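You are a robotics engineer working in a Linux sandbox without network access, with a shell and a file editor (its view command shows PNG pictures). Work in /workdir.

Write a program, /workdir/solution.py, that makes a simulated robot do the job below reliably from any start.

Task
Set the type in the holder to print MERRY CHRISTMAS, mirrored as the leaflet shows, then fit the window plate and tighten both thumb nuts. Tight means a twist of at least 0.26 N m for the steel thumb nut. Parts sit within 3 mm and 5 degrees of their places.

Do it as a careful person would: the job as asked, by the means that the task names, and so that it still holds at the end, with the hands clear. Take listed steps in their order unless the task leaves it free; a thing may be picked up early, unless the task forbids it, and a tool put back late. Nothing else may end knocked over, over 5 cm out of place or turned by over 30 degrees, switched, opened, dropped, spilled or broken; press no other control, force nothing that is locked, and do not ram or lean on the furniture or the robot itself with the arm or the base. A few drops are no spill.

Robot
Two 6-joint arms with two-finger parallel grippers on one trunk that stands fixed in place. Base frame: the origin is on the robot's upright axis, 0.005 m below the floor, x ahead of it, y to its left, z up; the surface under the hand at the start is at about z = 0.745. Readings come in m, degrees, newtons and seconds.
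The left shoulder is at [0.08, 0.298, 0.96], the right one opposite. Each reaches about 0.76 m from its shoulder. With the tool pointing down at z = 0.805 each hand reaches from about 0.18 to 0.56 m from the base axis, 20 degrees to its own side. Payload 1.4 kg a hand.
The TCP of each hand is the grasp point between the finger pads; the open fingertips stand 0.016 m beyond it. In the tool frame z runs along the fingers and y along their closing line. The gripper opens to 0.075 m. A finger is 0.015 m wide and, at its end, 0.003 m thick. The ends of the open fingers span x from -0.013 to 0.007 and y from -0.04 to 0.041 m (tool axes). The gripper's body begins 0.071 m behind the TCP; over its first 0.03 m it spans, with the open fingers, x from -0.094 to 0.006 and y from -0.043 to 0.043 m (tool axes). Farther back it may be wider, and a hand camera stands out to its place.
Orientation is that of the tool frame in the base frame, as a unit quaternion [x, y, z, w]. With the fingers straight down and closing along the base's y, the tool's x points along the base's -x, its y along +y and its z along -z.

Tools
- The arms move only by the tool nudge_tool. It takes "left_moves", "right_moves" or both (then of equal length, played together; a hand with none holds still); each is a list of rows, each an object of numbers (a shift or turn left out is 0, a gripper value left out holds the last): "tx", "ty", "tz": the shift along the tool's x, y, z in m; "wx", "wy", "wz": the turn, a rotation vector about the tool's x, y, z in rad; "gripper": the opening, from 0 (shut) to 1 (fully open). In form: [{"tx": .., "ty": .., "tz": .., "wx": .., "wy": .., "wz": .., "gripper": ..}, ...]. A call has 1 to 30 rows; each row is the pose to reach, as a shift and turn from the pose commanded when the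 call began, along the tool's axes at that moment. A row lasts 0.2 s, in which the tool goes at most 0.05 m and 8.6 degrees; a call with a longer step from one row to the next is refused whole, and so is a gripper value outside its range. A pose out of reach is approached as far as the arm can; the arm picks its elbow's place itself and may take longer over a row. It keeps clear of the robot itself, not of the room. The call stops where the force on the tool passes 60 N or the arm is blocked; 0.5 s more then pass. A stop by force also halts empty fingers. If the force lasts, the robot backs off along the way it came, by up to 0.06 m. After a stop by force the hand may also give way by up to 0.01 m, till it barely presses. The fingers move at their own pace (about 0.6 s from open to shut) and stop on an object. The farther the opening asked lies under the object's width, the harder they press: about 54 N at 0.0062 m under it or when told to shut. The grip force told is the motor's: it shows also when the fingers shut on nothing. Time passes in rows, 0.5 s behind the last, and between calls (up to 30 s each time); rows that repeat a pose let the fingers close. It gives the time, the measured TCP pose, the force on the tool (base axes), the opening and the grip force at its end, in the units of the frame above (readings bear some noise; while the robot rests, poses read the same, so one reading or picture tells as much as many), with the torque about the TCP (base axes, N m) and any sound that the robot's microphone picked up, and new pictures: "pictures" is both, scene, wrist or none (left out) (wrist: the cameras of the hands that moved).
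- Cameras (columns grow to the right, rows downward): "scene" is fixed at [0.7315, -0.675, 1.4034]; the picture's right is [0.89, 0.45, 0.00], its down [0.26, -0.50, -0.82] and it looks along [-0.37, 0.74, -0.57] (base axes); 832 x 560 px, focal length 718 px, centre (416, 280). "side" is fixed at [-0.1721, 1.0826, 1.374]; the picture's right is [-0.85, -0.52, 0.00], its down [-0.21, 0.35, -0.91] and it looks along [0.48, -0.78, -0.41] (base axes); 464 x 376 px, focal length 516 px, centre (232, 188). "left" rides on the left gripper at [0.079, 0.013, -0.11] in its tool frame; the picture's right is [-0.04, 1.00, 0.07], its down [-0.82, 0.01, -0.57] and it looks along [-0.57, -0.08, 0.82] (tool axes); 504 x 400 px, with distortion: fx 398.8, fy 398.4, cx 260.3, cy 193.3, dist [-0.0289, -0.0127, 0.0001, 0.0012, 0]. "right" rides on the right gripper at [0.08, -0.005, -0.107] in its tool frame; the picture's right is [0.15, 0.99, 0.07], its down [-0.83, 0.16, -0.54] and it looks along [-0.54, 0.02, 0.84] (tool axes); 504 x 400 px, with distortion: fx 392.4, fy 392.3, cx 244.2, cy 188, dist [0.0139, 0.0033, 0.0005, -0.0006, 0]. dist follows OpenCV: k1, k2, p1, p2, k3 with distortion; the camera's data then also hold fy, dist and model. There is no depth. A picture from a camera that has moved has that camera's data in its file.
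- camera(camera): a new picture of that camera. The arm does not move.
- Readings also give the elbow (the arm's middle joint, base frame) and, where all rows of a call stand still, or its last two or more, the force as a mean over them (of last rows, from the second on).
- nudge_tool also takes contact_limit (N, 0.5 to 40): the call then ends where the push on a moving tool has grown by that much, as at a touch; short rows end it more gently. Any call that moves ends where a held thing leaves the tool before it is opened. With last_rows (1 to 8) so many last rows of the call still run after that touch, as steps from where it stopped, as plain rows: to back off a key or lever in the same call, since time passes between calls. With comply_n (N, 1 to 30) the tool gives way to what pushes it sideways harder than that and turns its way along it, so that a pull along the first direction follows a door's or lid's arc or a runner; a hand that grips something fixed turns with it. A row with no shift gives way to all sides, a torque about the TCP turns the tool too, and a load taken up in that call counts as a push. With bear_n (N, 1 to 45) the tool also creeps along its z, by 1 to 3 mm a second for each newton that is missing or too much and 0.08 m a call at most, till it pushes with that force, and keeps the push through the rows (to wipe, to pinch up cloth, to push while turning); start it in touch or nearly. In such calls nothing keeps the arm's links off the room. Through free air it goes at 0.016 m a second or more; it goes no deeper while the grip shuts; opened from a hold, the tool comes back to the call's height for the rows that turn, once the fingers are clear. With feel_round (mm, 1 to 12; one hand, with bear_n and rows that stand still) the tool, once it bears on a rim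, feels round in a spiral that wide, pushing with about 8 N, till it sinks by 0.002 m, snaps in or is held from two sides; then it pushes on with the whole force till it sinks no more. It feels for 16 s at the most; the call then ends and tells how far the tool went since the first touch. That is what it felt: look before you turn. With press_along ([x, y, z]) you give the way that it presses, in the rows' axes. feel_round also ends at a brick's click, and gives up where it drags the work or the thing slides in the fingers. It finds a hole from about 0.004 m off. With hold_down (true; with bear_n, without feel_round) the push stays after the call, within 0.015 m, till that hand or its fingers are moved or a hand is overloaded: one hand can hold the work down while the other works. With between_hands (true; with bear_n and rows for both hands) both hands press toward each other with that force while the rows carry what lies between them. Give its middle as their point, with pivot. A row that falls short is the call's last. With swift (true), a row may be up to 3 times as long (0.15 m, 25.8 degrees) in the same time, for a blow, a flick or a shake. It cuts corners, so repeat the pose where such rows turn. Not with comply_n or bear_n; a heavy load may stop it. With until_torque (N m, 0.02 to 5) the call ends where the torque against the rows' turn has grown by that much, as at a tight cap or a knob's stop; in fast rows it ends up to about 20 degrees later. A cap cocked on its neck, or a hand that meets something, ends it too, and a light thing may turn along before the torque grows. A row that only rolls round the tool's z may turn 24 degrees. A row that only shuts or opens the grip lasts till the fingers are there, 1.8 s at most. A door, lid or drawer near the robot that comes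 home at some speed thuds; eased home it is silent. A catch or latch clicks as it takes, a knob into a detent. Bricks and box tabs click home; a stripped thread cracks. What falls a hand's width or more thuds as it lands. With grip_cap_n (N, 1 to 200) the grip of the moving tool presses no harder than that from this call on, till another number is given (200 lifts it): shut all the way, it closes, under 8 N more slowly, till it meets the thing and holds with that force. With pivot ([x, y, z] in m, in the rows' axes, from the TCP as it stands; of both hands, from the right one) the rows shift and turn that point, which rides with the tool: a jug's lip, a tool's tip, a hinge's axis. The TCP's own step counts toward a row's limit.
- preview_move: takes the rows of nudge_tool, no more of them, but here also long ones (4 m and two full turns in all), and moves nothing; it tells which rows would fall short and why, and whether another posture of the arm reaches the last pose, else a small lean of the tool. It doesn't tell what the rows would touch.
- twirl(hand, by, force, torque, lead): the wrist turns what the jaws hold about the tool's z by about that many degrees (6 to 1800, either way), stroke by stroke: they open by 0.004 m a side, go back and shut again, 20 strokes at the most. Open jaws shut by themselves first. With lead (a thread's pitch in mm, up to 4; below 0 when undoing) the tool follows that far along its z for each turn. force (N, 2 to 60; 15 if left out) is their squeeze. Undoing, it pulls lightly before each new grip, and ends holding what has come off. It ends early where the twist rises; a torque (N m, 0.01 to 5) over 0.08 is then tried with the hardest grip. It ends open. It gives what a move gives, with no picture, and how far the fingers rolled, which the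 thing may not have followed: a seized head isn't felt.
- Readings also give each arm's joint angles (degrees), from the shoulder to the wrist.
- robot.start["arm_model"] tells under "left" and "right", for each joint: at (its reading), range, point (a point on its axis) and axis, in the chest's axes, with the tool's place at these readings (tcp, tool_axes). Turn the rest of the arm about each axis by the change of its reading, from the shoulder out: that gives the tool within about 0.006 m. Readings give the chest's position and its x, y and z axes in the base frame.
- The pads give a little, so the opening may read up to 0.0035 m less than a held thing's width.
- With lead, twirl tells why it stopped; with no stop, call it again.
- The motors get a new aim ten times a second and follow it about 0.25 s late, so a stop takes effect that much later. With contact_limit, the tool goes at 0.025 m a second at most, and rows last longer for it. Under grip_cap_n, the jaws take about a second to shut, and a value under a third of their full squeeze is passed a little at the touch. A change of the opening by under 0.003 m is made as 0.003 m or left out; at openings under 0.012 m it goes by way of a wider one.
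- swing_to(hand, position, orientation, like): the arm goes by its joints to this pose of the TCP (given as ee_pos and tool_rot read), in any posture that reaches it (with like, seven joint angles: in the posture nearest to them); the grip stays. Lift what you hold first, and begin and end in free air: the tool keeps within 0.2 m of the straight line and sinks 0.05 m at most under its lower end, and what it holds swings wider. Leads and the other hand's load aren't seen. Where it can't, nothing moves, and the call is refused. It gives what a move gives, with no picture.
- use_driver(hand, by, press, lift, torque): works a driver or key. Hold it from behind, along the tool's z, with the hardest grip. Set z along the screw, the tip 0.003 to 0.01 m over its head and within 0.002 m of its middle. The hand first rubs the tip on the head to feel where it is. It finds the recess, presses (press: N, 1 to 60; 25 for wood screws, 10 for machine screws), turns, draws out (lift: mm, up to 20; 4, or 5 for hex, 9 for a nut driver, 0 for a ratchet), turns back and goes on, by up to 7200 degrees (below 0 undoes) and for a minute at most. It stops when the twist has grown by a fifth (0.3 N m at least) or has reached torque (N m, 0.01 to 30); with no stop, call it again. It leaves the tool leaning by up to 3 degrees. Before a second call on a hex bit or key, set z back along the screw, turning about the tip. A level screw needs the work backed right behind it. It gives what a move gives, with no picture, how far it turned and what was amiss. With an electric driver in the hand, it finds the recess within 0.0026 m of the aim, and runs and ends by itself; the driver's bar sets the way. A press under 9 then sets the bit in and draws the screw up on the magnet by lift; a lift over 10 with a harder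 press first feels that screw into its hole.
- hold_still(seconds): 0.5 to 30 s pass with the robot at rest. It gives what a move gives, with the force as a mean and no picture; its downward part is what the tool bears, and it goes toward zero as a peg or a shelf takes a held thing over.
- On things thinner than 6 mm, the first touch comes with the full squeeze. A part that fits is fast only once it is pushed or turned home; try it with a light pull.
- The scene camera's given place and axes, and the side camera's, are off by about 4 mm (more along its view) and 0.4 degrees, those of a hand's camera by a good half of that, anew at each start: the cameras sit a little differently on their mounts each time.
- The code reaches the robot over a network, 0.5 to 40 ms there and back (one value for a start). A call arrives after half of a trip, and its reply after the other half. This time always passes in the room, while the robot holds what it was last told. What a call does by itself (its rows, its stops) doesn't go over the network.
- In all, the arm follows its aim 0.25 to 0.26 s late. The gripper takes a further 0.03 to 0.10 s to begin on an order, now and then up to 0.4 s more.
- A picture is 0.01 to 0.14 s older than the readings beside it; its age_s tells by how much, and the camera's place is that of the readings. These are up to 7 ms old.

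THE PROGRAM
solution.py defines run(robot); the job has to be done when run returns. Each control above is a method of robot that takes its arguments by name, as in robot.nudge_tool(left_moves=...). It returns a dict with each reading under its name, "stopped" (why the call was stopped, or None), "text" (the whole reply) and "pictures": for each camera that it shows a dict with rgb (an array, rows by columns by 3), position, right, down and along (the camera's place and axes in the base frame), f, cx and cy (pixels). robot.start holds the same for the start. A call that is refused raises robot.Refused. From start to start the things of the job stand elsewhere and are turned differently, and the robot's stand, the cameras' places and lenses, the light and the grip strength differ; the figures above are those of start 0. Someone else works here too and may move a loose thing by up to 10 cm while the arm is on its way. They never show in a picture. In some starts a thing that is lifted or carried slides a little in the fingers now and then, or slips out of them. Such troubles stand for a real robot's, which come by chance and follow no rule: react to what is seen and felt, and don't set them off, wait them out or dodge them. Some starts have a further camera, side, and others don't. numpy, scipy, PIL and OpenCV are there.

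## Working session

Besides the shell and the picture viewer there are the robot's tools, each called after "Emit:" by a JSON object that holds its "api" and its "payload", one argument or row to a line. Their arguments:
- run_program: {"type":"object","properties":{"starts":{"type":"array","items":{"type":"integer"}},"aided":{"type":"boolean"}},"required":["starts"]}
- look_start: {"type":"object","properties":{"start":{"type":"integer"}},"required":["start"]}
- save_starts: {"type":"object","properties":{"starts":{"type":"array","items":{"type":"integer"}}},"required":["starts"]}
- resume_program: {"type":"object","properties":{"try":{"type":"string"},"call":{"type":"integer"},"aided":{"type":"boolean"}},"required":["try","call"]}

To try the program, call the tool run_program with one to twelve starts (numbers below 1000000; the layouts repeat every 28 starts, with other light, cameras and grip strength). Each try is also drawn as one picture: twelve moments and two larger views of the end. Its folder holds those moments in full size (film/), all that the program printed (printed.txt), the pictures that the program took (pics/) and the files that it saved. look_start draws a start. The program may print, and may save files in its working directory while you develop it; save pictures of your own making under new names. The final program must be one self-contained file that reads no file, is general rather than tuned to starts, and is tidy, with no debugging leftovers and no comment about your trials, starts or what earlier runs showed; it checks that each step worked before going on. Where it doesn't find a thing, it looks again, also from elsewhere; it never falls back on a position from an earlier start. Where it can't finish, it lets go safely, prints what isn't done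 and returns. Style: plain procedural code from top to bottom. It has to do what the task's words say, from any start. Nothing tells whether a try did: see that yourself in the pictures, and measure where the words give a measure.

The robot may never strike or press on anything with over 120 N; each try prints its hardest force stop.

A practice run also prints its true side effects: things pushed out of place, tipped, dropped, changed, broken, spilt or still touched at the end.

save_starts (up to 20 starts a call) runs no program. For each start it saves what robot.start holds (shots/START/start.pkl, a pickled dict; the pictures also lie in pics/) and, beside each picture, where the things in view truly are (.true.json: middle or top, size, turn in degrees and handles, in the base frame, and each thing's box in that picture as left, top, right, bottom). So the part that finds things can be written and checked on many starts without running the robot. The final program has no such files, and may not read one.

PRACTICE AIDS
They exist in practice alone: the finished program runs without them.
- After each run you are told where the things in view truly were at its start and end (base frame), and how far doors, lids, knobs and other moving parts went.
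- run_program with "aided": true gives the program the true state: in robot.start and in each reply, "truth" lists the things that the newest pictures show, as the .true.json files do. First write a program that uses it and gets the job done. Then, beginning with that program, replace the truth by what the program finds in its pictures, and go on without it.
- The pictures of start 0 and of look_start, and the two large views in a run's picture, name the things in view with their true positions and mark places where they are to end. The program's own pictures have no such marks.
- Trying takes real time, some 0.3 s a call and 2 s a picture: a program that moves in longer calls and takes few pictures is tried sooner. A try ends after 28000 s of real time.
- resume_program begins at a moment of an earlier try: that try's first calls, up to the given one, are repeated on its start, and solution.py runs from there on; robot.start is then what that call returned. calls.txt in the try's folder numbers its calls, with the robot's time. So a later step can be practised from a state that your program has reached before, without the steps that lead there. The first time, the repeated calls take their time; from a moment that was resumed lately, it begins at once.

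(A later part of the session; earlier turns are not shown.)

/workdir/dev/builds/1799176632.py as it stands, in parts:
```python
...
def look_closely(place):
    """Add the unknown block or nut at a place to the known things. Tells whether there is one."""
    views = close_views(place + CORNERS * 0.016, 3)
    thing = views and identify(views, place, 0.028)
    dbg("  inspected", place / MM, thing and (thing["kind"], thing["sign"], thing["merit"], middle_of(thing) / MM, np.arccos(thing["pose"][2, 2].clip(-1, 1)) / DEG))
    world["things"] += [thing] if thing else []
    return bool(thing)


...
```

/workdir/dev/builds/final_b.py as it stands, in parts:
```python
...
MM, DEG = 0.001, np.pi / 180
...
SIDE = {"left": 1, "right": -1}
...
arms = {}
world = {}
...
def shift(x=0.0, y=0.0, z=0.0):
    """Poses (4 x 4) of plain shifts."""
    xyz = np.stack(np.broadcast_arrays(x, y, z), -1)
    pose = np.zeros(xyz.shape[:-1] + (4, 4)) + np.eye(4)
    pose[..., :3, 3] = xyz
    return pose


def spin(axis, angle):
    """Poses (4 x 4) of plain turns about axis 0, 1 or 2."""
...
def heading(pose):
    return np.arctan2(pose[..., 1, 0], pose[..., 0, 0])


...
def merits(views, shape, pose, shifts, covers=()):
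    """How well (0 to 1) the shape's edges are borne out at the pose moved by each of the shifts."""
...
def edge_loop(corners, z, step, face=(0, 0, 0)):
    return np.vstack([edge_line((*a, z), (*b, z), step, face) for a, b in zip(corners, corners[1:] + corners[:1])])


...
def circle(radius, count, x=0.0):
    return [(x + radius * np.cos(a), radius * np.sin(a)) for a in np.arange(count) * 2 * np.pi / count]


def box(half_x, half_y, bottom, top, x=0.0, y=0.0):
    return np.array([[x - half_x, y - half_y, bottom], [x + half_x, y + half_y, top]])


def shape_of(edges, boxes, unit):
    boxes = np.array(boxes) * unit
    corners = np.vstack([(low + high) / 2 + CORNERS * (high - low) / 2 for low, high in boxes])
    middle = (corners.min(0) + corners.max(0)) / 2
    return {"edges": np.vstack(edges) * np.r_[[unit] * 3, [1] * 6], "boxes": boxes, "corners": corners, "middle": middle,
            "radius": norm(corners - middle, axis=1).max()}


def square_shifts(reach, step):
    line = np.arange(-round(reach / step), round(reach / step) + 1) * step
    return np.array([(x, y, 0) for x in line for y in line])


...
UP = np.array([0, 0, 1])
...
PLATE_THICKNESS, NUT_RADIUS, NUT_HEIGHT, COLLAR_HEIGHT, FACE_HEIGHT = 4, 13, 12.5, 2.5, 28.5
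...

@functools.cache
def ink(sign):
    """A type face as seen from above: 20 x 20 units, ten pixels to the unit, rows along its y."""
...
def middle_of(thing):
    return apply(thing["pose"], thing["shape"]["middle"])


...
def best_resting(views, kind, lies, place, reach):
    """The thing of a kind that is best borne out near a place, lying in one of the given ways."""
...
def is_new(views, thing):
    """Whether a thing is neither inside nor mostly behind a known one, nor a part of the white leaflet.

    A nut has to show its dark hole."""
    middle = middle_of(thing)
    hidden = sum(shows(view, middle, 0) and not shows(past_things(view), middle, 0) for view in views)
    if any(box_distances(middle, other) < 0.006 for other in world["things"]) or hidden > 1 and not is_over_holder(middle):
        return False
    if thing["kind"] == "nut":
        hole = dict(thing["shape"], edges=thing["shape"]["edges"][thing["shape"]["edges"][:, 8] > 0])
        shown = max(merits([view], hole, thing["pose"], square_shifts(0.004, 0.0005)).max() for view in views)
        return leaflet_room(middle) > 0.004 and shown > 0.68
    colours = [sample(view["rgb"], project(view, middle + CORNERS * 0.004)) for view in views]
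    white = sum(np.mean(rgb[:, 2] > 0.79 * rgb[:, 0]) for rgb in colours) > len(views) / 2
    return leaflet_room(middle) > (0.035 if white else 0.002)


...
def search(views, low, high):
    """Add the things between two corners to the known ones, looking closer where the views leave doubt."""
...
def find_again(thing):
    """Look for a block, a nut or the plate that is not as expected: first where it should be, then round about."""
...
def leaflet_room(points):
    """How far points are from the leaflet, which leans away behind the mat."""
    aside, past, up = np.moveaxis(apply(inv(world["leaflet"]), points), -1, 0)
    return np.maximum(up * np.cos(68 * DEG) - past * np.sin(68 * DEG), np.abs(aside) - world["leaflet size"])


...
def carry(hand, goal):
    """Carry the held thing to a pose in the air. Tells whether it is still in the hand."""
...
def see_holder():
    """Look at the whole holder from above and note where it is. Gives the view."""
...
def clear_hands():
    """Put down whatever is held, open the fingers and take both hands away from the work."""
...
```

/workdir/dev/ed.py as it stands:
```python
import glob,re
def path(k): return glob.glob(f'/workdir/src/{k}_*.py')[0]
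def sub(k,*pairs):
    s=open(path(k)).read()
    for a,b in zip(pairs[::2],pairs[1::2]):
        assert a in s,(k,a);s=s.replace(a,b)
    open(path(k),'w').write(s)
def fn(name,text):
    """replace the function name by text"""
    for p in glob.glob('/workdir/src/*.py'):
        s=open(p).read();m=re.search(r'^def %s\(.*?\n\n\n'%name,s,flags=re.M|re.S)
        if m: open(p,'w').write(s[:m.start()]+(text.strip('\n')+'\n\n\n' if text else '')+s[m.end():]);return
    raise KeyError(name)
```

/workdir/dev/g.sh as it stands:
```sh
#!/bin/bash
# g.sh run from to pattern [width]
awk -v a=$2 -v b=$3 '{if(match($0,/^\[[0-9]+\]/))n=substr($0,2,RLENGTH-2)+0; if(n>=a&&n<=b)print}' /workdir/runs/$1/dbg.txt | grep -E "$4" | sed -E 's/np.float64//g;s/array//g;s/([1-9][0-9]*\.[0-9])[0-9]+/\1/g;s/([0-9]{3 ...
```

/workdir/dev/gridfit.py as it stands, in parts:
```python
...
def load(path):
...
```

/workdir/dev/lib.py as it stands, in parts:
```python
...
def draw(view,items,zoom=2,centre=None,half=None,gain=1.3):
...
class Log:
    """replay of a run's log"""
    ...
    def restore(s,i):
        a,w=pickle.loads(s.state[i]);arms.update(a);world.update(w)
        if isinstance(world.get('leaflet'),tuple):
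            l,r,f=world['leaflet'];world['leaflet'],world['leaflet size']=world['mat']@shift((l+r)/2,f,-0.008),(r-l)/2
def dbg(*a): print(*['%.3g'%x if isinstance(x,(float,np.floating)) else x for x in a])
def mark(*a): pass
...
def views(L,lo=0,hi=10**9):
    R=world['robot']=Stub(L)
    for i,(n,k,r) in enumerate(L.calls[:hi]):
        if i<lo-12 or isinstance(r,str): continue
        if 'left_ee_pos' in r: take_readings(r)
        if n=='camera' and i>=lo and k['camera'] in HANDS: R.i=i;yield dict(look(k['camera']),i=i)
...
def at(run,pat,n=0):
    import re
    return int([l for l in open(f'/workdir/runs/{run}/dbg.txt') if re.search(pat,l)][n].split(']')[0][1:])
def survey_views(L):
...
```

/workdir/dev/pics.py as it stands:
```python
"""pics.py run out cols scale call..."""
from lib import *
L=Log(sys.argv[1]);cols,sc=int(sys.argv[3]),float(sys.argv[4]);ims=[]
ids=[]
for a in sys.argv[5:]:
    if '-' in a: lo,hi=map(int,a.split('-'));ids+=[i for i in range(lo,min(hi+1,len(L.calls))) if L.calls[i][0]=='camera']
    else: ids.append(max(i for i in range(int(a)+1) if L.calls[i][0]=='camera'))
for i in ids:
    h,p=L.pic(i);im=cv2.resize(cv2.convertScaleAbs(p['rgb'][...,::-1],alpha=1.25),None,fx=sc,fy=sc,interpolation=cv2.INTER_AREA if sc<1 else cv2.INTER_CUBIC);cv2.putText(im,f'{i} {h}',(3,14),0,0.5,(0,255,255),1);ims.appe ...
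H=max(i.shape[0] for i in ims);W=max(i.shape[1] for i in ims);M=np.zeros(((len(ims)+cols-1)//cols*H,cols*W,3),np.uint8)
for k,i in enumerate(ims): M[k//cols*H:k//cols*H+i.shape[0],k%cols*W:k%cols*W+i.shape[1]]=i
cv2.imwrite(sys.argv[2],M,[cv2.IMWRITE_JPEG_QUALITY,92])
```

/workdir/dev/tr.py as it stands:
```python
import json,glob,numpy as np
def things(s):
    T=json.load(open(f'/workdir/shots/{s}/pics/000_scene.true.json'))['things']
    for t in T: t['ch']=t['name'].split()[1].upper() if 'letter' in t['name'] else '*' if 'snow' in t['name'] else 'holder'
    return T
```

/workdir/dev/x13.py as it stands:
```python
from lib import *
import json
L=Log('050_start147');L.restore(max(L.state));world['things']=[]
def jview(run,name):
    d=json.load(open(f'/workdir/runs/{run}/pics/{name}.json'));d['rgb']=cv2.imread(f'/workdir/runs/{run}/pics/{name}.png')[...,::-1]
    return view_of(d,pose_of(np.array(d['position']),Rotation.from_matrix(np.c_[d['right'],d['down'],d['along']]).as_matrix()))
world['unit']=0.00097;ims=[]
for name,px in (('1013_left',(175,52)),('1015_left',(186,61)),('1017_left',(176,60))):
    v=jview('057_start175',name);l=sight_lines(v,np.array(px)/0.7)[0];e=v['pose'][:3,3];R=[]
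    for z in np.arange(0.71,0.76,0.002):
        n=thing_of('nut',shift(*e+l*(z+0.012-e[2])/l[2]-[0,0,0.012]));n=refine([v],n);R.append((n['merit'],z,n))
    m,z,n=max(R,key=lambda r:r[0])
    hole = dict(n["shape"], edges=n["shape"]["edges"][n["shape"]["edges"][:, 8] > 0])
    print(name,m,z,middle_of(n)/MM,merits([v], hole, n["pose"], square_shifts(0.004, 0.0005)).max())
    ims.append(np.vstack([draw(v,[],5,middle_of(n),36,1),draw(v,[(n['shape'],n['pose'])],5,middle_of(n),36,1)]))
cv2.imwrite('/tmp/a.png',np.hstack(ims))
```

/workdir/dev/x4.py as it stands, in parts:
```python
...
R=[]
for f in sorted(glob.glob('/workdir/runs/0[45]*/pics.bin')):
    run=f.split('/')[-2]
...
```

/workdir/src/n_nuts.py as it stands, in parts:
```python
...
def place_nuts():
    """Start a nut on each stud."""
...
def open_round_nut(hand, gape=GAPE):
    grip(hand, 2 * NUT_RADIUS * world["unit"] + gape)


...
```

View /tmp/a.png

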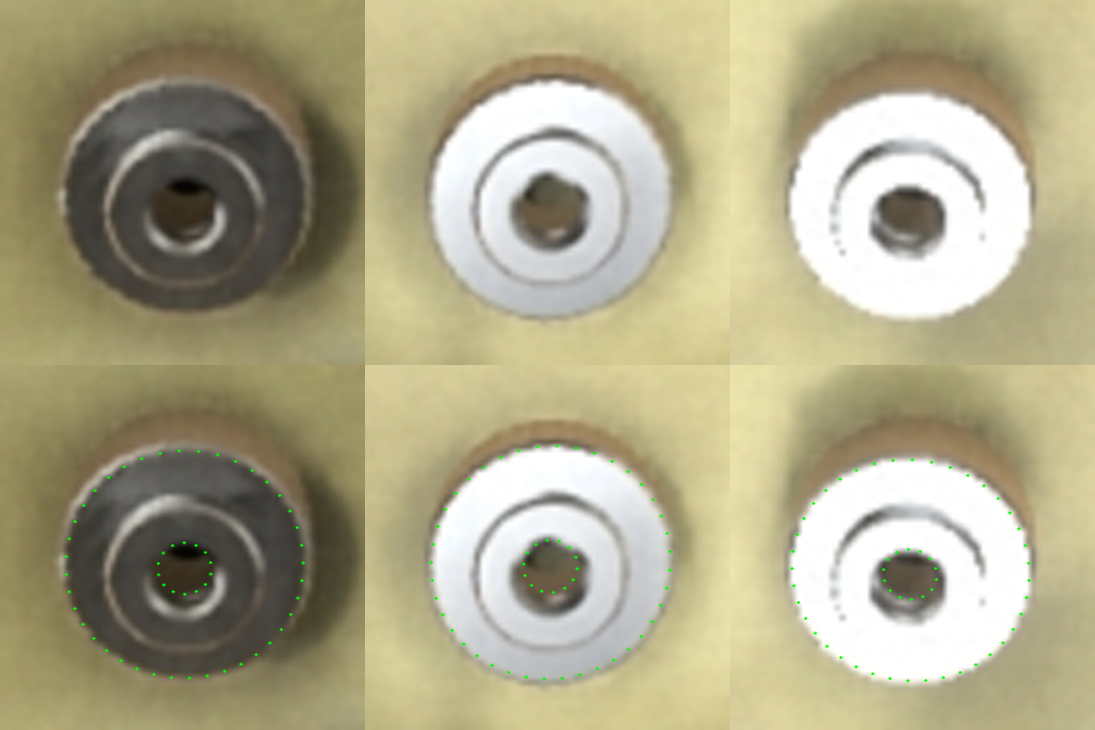

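```bash
cd /workdir/dev; cat > x14.py <<'E'
from lib import *
import re
D=[];part=int(sys.argv[1])
for f in [f for f in sorted(glob.glob('/workdir/runs/0[45]*/pics.bin')) if f.split('/')[-2]>='045'][part::2]:
    run=f.split('/')[-2]
    try: L=Log(run)
    except Exception as e: print(run,e);continue
    if not L.state: continue
    last=0
    for l in open(f'/workdir/runs/{run}/dbg.txt'):
        m=re.search(r"\]    nut ([0-9.]+)",l)
        if m: last=float(m.group(1))
        if 'inspected' in l and last>0.38:
            i=int(l.split(']')[0][1:]);m=re.search(r"inspected \[([^\]]*)\]",l);c=np.array([float(x) for x in m.group(1).split()])*MM
            L.restore(min([k for k in L.state if k>=i] or [max(L.state)]))
            V=list(views(L,max(i-16,0),i))[-3:]
            n=best_resting(V,'nut',[np.eye(4)],c,0.028)
            S=np.array([[merits([v],shape_of([edge_loop(circle(r,14)[::-1],NUT_HEIGHT,9,UP)],[box(1,1,0,1)],world['unit']),n['pose'],square_shifts(0.004,0.0005)).max() for r in (3,3.5,4,4.5)] for v in V])
            D.append((run,i,'nut' if "'nut'" in l else 'block' if "'block'" in l else 'none',n['merit'],S,leaflet_room(middle_of(n)),n['pose'][2,2],np.vstack([draw(v,[],1.5,middle_of(n),42,1.0) for v in V])))
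pickle.dump(D,open(f'/tmp/cand{part}.pkl','wb'));print(len(D))
E
python x14.py 0 & python x14.py 1; wait; cat > x15.py <<'E'
from lib import *
D=pickle.load(open('/tmp/cand0.pkl','rb'))+pickle.load(open('/tmp/cand1.pkl','rb'))
for kind in ('nut','block','none'):
    R=[d for d in D if d[2]==kind];print(kind,len(R))
    R.sort(key=lambda d:(d[3]+d[4][:,:3].max())*(1 if kind=='nut' else -1))
    for d in R[:7]: print('  ',d[0],d[1],'%.2f'%d[3],d[4].max(0),'leaf %.3f z %.2f'%d[5:7])
    print('   hole',np.percentile([d[4][:,:3].max() for d in R],(0,2,10,50,90,98,100)),'merit',np.percentile([d[3] for d in R],(0,2,10,50,90,98,100)))
    if kind=='none': cv2.imwrite('/tmp/a.png',np.hstack([d[7] for d in R[:10]]))
E
python x15.py; cat >> x13.py <<'E'
    
E
sed -i 's/^    ims.append(np.vstack/    print([round(merits([v],shape_of([edge_loop(circle(r,14)[::-1],NUT_HEIGHT,9,UP)],[box(1,1,0,1)],world["unit"]),n["pose"],square_shifts(0.004,0.0005)).max().item(),2) for r in (3,3.5,4,4.5)])\n&/' x13.py; python x13.py
```

```text
141
146
nut 191
   046_start106 91 0.59 [0.63 0.72 0.66 0.59] leaf 0.356 z 1.00
   054_start168 34 0.68 [0.71 0.69 0.64 0.54] leaf 0.025 z 1.00
   048_start108 126 0.60 [0.82 0.81 0.66 0.49] leaf 0.057 z 1.00
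   045_start101 117 0.59 [0.84 0.86 0.84 0.73] leaf 0.083 z 1.00
   052_start168 1097 0.67 [0.77 0.78 0.73 0.54] leaf 0.010 z 0.98
   047_start89 140 0.63 [0.83 0.83 0.76 0.56] leaf 0.075 z 1.00
   050_start146 150 0.65 [0.81 0.79 0.76 0.7 ] leaf 0.081 z 0.75
   hole [0.71 0.78 0.81 0.85 0.87 0.87 0.88] merit [0.59 0.62 0.68 0.82 0.88 0.89 0.91]
block 49
   050_start142 125 0.75 [0.84 0.83 0.8  0.68] leaf 0.120 z 1.00
   050_start140 121 0.47 [0.7  0.68 0.67 0.59] leaf 0.322 z 0.75
   045_start111 252 0.43 [0.58 0.6  0.65 0.66] leaf 0.030 z 0.99
   056_start111 121 0.41 [0.56 0.58 0.65 0.65] leaf 0.027 z 0.99
   050_start139 805 0.45 [0.55 0.54 0.59 0.61] leaf 0.381 z 1.00
   056_start84 114 0.38 [0.65 0.39 0.39 0.49] leaf 0.323 z 0.90
   050_start144 917 0.44 [0.53 0.56 0.58 0.62] leaf 0.330 z 1.00
   hole [0.   0.39 0.44 0.51 0.6  0.7  0.84] merit [0.36 0.37 0.38 0.4  0.45 0.65 0.75]
none 47
   045_start94 163 0.85 [0.83 0.83 0.79 0.57] leaf 0.070 z 1.00
   045_start103 147 0.81 [0.84 0.85 0.84 0.81] leaf 0.174 z 1.00
   045_start111 268 0.82 [0.84 0.83 0.81 0.73] leaf 0.039 z 0.79
   050_start145 162 0.76 [0.84 0.85 0.8  0.58] leaf 0.075 z 1.00
   045_start94 176 0.75 [0.85 0.85 0.84 0.81] leaf 0.050 z 1.00
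   045_start111 131 0.76 [0.83 0.83 0.75 0.65] leaf 0.039 z 0.80
   050_start141 192 0.71 [0.83 0.83 0.78 0.61] leaf 0.090 z 1.00
   hole [0.   0.   0.43 0.52 0.85 0.85 0.85] merit [0.29 0.34 0.39 0.43 0.75 0.82 0.85]
1013_left 0.74245324439874 0.712 [369.15 148.96 718.05] 0.5330025066028942
[0.53, 0.68, 0.62, 0.46]
1015_left 0.7268699491866911 0.712 [381.24 156.91 717.96] 0.469570779181146
[0.47, 0.6, 0.82, 0.84]
1017_left 0.8038454665880813 0.716 [378.72 165.51 722.25] 0.6691266344739245
[0.67, 0.77, 0.85, 0.85]
```

```bash
cd /workdir/dev; python - <<'E'
import glob,re,pickle,numpy as np
for f in sorted(glob.glob('/workdir/runs/0[3-5]*/dbg.txt')):
    t='';prev=''
    for l in open(f):
        if 'TAKE' in l: t=l
        if 'STOPPED' in l and 'left the tool' in l: print(f.split('/')[-2],' '.join(t.split()[:4]),'|',l.split('(')[0].replace('STOPPED stopped in ',''),'| after',' '.join(prev.split()[:2]))
        prev=l
np.set_printoptions(precision=2)
D=pickle.load(open('/tmp/cand0.pkl','rb'))+pickle.load(open('/tmp/cand1.pkl','rb'))
print([(round(float(d[3]),2),round(float(d[4][:,:3].max()),2)) for d in sorted(D,key=lambda d:-d[3]-d[4][:,:3].max()) if d[2]=='none'][:20])
E
cat r3.py | head -30
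```

```text
030_start6 [164] TAKE plate None | [175] row 5  | after [173] gripped
032_start18 [175] TAKE nut None | [188] row 4  | after [187] gripped
034_start15 [1050] TAKE nut None | [1502] row 5  | after [1501] part
041_start15  | [39] row 4  | after [25] steer
041_start15  | [94] row 4  | after [75] steer
045_start103 [885] TAKE plate None | [896] row 6  | after [895] gripped
045_start106 [940] TAKE nut None | [948] row 8  | after [946] gripped
045_start111 [987] TAKE plate None | [999] row 8  | after [997] gripped
047_start108 [482] TAKE block * | [490] row 1  | after [489] before
047_start89 [883] TAKE block R | [918] row 3  | after [917] steer
048_start112 [241] TAKE nut None | [255] row 8  | after [253] gripped
048_start90 [152] TAKE nut None | [161] row 3  | after [160] before
050_start142 [716] TAKE block None | [726] row 9  | after [724] gripped
052_start160 [715] TAKE block A | [726] row 3  | after [725] centre
052_start164 [869] TAKE plate None | [880] row 6  | after [879] gripped
052_start165 [1090] TAKE nut None | [1097] row 7  | after [1096] gripped
052_start168 [1411] TAKE nut None | [1674] row 3  | after [1673] steer
056_start84 [455] TAKE nut None | [462] row 7  | after [460] gripped
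[(0.85, 0.83), (0.81, 0.85), (0.82, 0.84), (0.76, 0.85), (0.75, 0.85), (0.76, 0.83), (0.71, 0.83), (0.7, 0.85), (0.71, 0.83), (0.7, 0.83), (0.69, 0.84), (0.67, 0.84), (0.67, 0.83), (0.62, 0.85), (0.61, 0.85), (0.57, 0.54), (0.58, 0.52), (0.41, 0.64), (0.46, 0.53), (0.42, 0.56)]
def run(robot):
    wake(robot)
    find_parts();mark('found')
    rad=distance_out
    hard=lambda:sorted([t for t in likeliest('block')[:16]+likeliest('nut')[:2] if rad(t)>0.64],key=lambda t:(t['kind'],-rad(t)))
    say=lambda:' '.join('%s r%.0f t%.0f;'%(t['sign'] or t['kind'],rad(t)/MM,np.arccos(min(t['pose'][2,2],1))/DEG) for t in hard())
    print(len(things_of('block')),len(things_of('nut')),say());n=0
    while hard() and n<16 and make_ready(hard()): n+=1
    got=sorted(t['sign'] or '?' for t in things_of('block'))
    print(n,'moves, left:',say(),'ALL' if got==sorted(''.join(ROWS)) else ''.join(got),len(things_of('nut')),'failed',len(world['failed']))
    H=world['holder'];P=H['pose'];relocate(H,shift(-0.05,0.07)@P@spin(2,0.3));see_holder();print('holder again',(offset(H['pose'],P)/np.repeat((MM,DEG),3)).round(1))
```

```bash
cd /workdir/dev; python - <<'E'
from ed import *
sub('g','''        hole = dict(thing["shape"], edges=thing["shape"]["edges"][thing["shape"]["edges"][:, 8] > 0])
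        shown = max(merits([view], hole, thing["pose"], square_shifts(0.004, 0.0005)).max() for view in views)
        return leaflet_room(middle) > 0.004 and shown > 0.68
''','''        shown = max(merits([view], hole_shape(world["unit"], radius), thing["pose"], square_shifts(0.004, 0.0005)).max()
                    for view in views for radius in (3, 3.5, 4))
        dbg("   hole", shown)
        return leaflet_room(middle) > 0.004 and shown + thing["merit"] > 1.22 - 0.03 * world["searches"]
''')
sub('e','''@functools.cache
def ink(''','''def hole_shape(unit, radius):
    """The dark hole in a nut's top; its chamfer may make it look wider."""
    return shape_of([edge_loop(circle(radius, 14)[::-1], NUT_HEIGHT, 9, UP)], [box(radius, radius, 0, NUT_HEIGHT)], unit)


@functools.cache
def ink(''')
E
cat > r4.py <<'E'
def run(robot):
    restore(robot)
    if isinstance(world['leaflet'],tuple):
        l,r,f=world['leaflet'];world['leaflet'],world['leaflet size']=world['mat']@shift((l+r)/2,f,-0.008),(r-l)/2
    rng=np.random.default_rng(1);o=[]
    def drop(hand):
        if len(o)>=14: return real(hand)
        nut=arms[hand]['held'];H=world['holder'];world['searches']=0;world['failed']=[]
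        p=np.array([-SIDE[hand]*rng.uniform(84,135),rng.uniform(0,35),rng.uniform(36,70)]);o.append(p)
        yaw = heading(spin(1, np.pi) @ arms[hand]["hold"]) - heading(H["pose"]) - 25 * DEG * SIDE[hand]
        carry(hand,H['pose']@shift(*p*world['unit'])@spin(2,yaw)@spin(1,rng.uniform(-.2,.2)));arms[hand]['held']=None;open_round_nut(hand);dbg('DROP',p);mark('dropped')
        see_holder();find_again(nut);raise StopIteration
    real=start_nut;globals()['start_nut']=drop
    while True:
        try: place_nuts();break
        except StopIteration: pass
    clear_hands();print(len(o))
E
cd ..; python dev/build.py dev/r4.py state=052_start165:1119
```

```text
2813 lines
```

Emit:
{"api": "resume_program", "payload": {
  "try": "052_start165",
  "call": 1119,
  "aided": true
}}

```text
start 165: the program ran to its end; ended at 3141 s after 560 calls; force stops 0; side effects: none; picture: runs/058_start165/film.png
truly, at the start (base frame, m): wooden type holder middle [0.467, -0.178, 0.775], turned -85.0 degrees; snowflake type block middle [0.631, 0.061, 0.771], turned 137.0 degrees; letter m type block middle [0.248, -0.256, 0.764], turned -37.0 degrees; letter e type block middle [0.634, -0.024, 0.771], turned -131.0 degrees; letter r type block middle [0.45, 0.186, 0.764], turned 157.0 degrees; letter r type block middle [0.316, -0.239, 0.764], turned 62.0 degrees; letter y type block middle [0.194, -0.414, 0.764], turned 32.0 degrees; snowflake type block middle [0.374, 0.109, 0.758], turned 167.0 degrees; letter c type block middle [0.403, -0.006, 0.771], turned 19.0 degrees; letter h type block middle [0.547, -0.419, 0.771], turned -103.0 degrees; letter r type block middle [0.378, 0.189, 0.764], turned 82.0 degrees; letter i type block middle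 [0.343, -0.172, 0.764], turned -128.0 degrees; letter s type block middle [0.334, -0.069, 0.764], turned 111.0 degrees; letter t type block middle [0.336, -0.289, 0.764], turned 175.0 degrees; letter m type block middle [0.364, -0.045, 0.758], turned -42.0 degrees; letter a type block middle [0.364, -0.467, 0.771], turned -73.0 degrees
truly, at the end (base frame, m): wooden type holder middle [0.421, -0.01, 0.775], turned -96.0 degrees; snowflake type block middle [0.436, -0.062, 0.784], turned 84.0 degrees; letter m type block middle [0.405, 0.027, 0.784], turned -96.0 degrees; letter e type block middle [0.44, -0.029, 0.784], turned -96.0 degrees; letter r type block middle [0.443, 0.006, 0.784], turned -96.0 degrees; letter r type block middle [0.442, -0.011, 0.784], turned -96.0 degrees; letter y type block middle [0.445, 0.022, 0.784], turned -96.0 degrees; snowflake type block middle [0.447, 0.039, 0.784], turned 84.0 degrees; letter c type block middle [0.394, -0.074, 0.784], turned -96.0 degrees; letter h type block middle [0.396, -0.058, 0.784], turned -96.0 degrees; letter r type block middle [0.398, -0.041, 0.784], turned -96.0 degrees; letter i type block middle [0.399, -0.025, 0.784], turned -96.0 degrees; letter s type block middle [0.409, 0.06, 0.784], turned -96.0 degrees; letter t type block middle [0.403, 0.011, 0.784], turned -96.0 degrees; letter m type block middle [0.438, -0.045, 0.784], turned -96.0 degrees; letter a type block middle [0.407, 0.044, 0.784], turned -96.0 degrees
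;break
         ~~~~~~~~~~^^
  File "solution.py", line 2559, in place_nuts
    find_all_again()
    ~~~~~~~~~~~~~~^^
  File "solution.py", line 1431, in find_all_again
    raise Unfinished("not every part could be found and reached")
<run_path>.Unfinished: not every part could be found and reached

real 522 cpu 24 MB 313
```

```bash
cd /workdir/dev; sh g.sh 058_start165 0 8000 "DROP|RAKE|inspected.*nut|FIND|collar|STOPPED|turned" 130
```

```text
[3] collar 0.37
[27] inspected [362 340 760] ('nut', None, (0.86), ([354, 342, 746]), (0.07))
[27] MARK turned
[29] collar 0.03
[38] DROP [-110 33.2 40.9]
[48] inspected [481 89.0 760] ('nut', None, (0.55), ([485, 93.1, 753]), (0.05))
[50] collar 0.26
[66] collar 0.03
[79] DROP [-99.9 14.8 64.1]
[104] FIND ALL AGAIN
[224] FIND ALL AGAIN
[316] FIND ALL AGAIN
[431] FIND ALL AGAIN
[560] FIND ALL AGAIN
```

```bash
cd /workdir; ls; ls src dev dev/builds; wc -l src/*; ls runs | tail -20
```

```text
__pycache__
dev
pics
runs
shots
solution.py
src
start0
v
dev:
G0.pkl
G18.pkl
G2.pkl
G21.pkl
G24.pkl
G7.pkl
O0.pkl
O15.pkl
O2.pkl
O21.pkl
O24.pkl
O5.pkl
P0.pkl
P18.pkl
P2.pkl
P21.pkl
P24.pkl
P7.pkl
b1.py
b2.py
b3.py
b4.py
b5.py
body.pkl
build.py
builds
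cov.py
e1.py
e10.py
e11.py
e12.py
e13.py
e14.py
e15.py
e16.py
e17.py
e18.py
e2.py
e3.py
e4.py
e5.py
e6.py
e7.py
e8.py
e9.py
ed.py
f1.py
f2.py
f3.py
f4.py
f5.py
f6.py
f7.py
f8.py
f9.py
far1.pkl
far1.py
far2.py
far3.py
far4.py
far5.py
fr.py
g.sh
g1.py
g10.py
g11.py
g12.py
g13.py
g14.py
g15.py
g16.py
g2.py
g3.py
g4.py
g5.py
g6.py
g7.py
g8.py
g9.py
glyphs.pkl
gridfit.py
h1.py
h2.py
h3.py
h4.py
jt.py
k1.py
k10.py
k11.py
k2.py
k3.py
k4.py
k5.py
k6.py
k7.py
k8.py
k9.py
kin.py
lib.py
logwrap.py
m1.py
mock.py
mont.py
n1.py
names.py
pics.py
pl1.py
pl2.pkl
pl2.py
pl3.py
pl4.py
plot.py
r1.py
r2.py
r3.py
r4.py
r5.py
s.sh
show.sh
sum.sh
t1.py
t2.py
t3.py
t4.py
t5.py
t6.py
t7.py
t8.py
t9.py
tr.py
u1.py
u2.py
u3.py
u4.py
u5.py
v1.py
v2.py
v3.py
v4.py
w1.py
w2.py
w3.py
w4.py
w5.py
w6.py
x1.py
x10.py
x11.py
x12.py
x13.py
x14.py
x15.py
x2.py
x3.py
x4.py
x5.py
x6.py
x7.py
x8.py
x9.py

dev/builds:
1799140716.py
1799144036.py
1799149789.py
1799150936.py
1799150950.py
1799165593.py
1799165732.py
1799171727.py
1799175915.py
1799176632.py
1799182501.py
final_a.py
final_b.py

src:
a_head.py
b_geometry.py
c_motion.py
d_vision.py
e_shapes.py
f_calibrate.py
g_recognise.py
h_survey.py
i_plan.py
j_handle.py
k_arrange.py
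l_type.py
m_plate.py
n_nuts.py
o_run.py
    59 src/a_head.py
   150 src/b_geometry.py
   256 src/c_motion.py
   217 src/d_vision.py
   150 src/e_shapes.py
   133 src/f_calibrate.py
   318 src/g_recognise.py
   167 src/h_survey.py
   174 src/i_plan.py
   208 src/j_handle.py
   191 src/k_arrange.py
   221 src/l_type.py
   171 src/m_plate.py
   295 src/n_nuts.py
    37 src/o_run.py
  2747 total
055_start168
056_start111
056_start118
056_start132
056_start142
056_start146
056_start160
056_start84
056_start90
057_start169
057_start170
057_start171
057_start172
057_start173
057_start174
057_start175
057_start176
057_start177
057_start178
058_start165
```

```bash
cd /workdir/dev; python pics.py 058_start165 /tmp/a.png 4 0.7 79-104; cat r4.py
```

```text
def run(robot):
    restore(robot)
    if isinstance(world['leaflet'],tuple):
        l,r,f=world['leaflet'];world['leaflet'],world['leaflet size']=world['mat']@shift((l+r)/2,f,-0.008),(r-l)/2
    rng=np.random.default_rng(1);o=[]
    def drop(hand):
        if len(o)>=14: return real(hand)
        nut=arms[hand]['held'];H=world['holder'];world['searches']=0;world['failed']=[]
        p=np.array([-SIDE[hand]*rng.uniform(84,135),rng.uniform(0,35),rng.uniform(36,70)]);o.append(p)
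        yaw = heading(spin(1, np.pi) @ arms[hand]["hold"]) - heading(H["pose"]) - 25 * DEG * SIDE[hand]
        carry(hand,H['pose']@shift(*p*world['unit'])@spin(2,yaw)@spin(1,rng.uniform(-.2,.2)));arms[hand]['held']=None;open_round_nut(hand);dbg('DROP',p);mark('dropped')
        see_holder();find_again(nut);raise StopIteration
    real=start_nut;globals()['start_nut']=drop
    while True:
        try: place_nuts();break
        except StopIteration: pass
    clear_hands();print(len(o))
```

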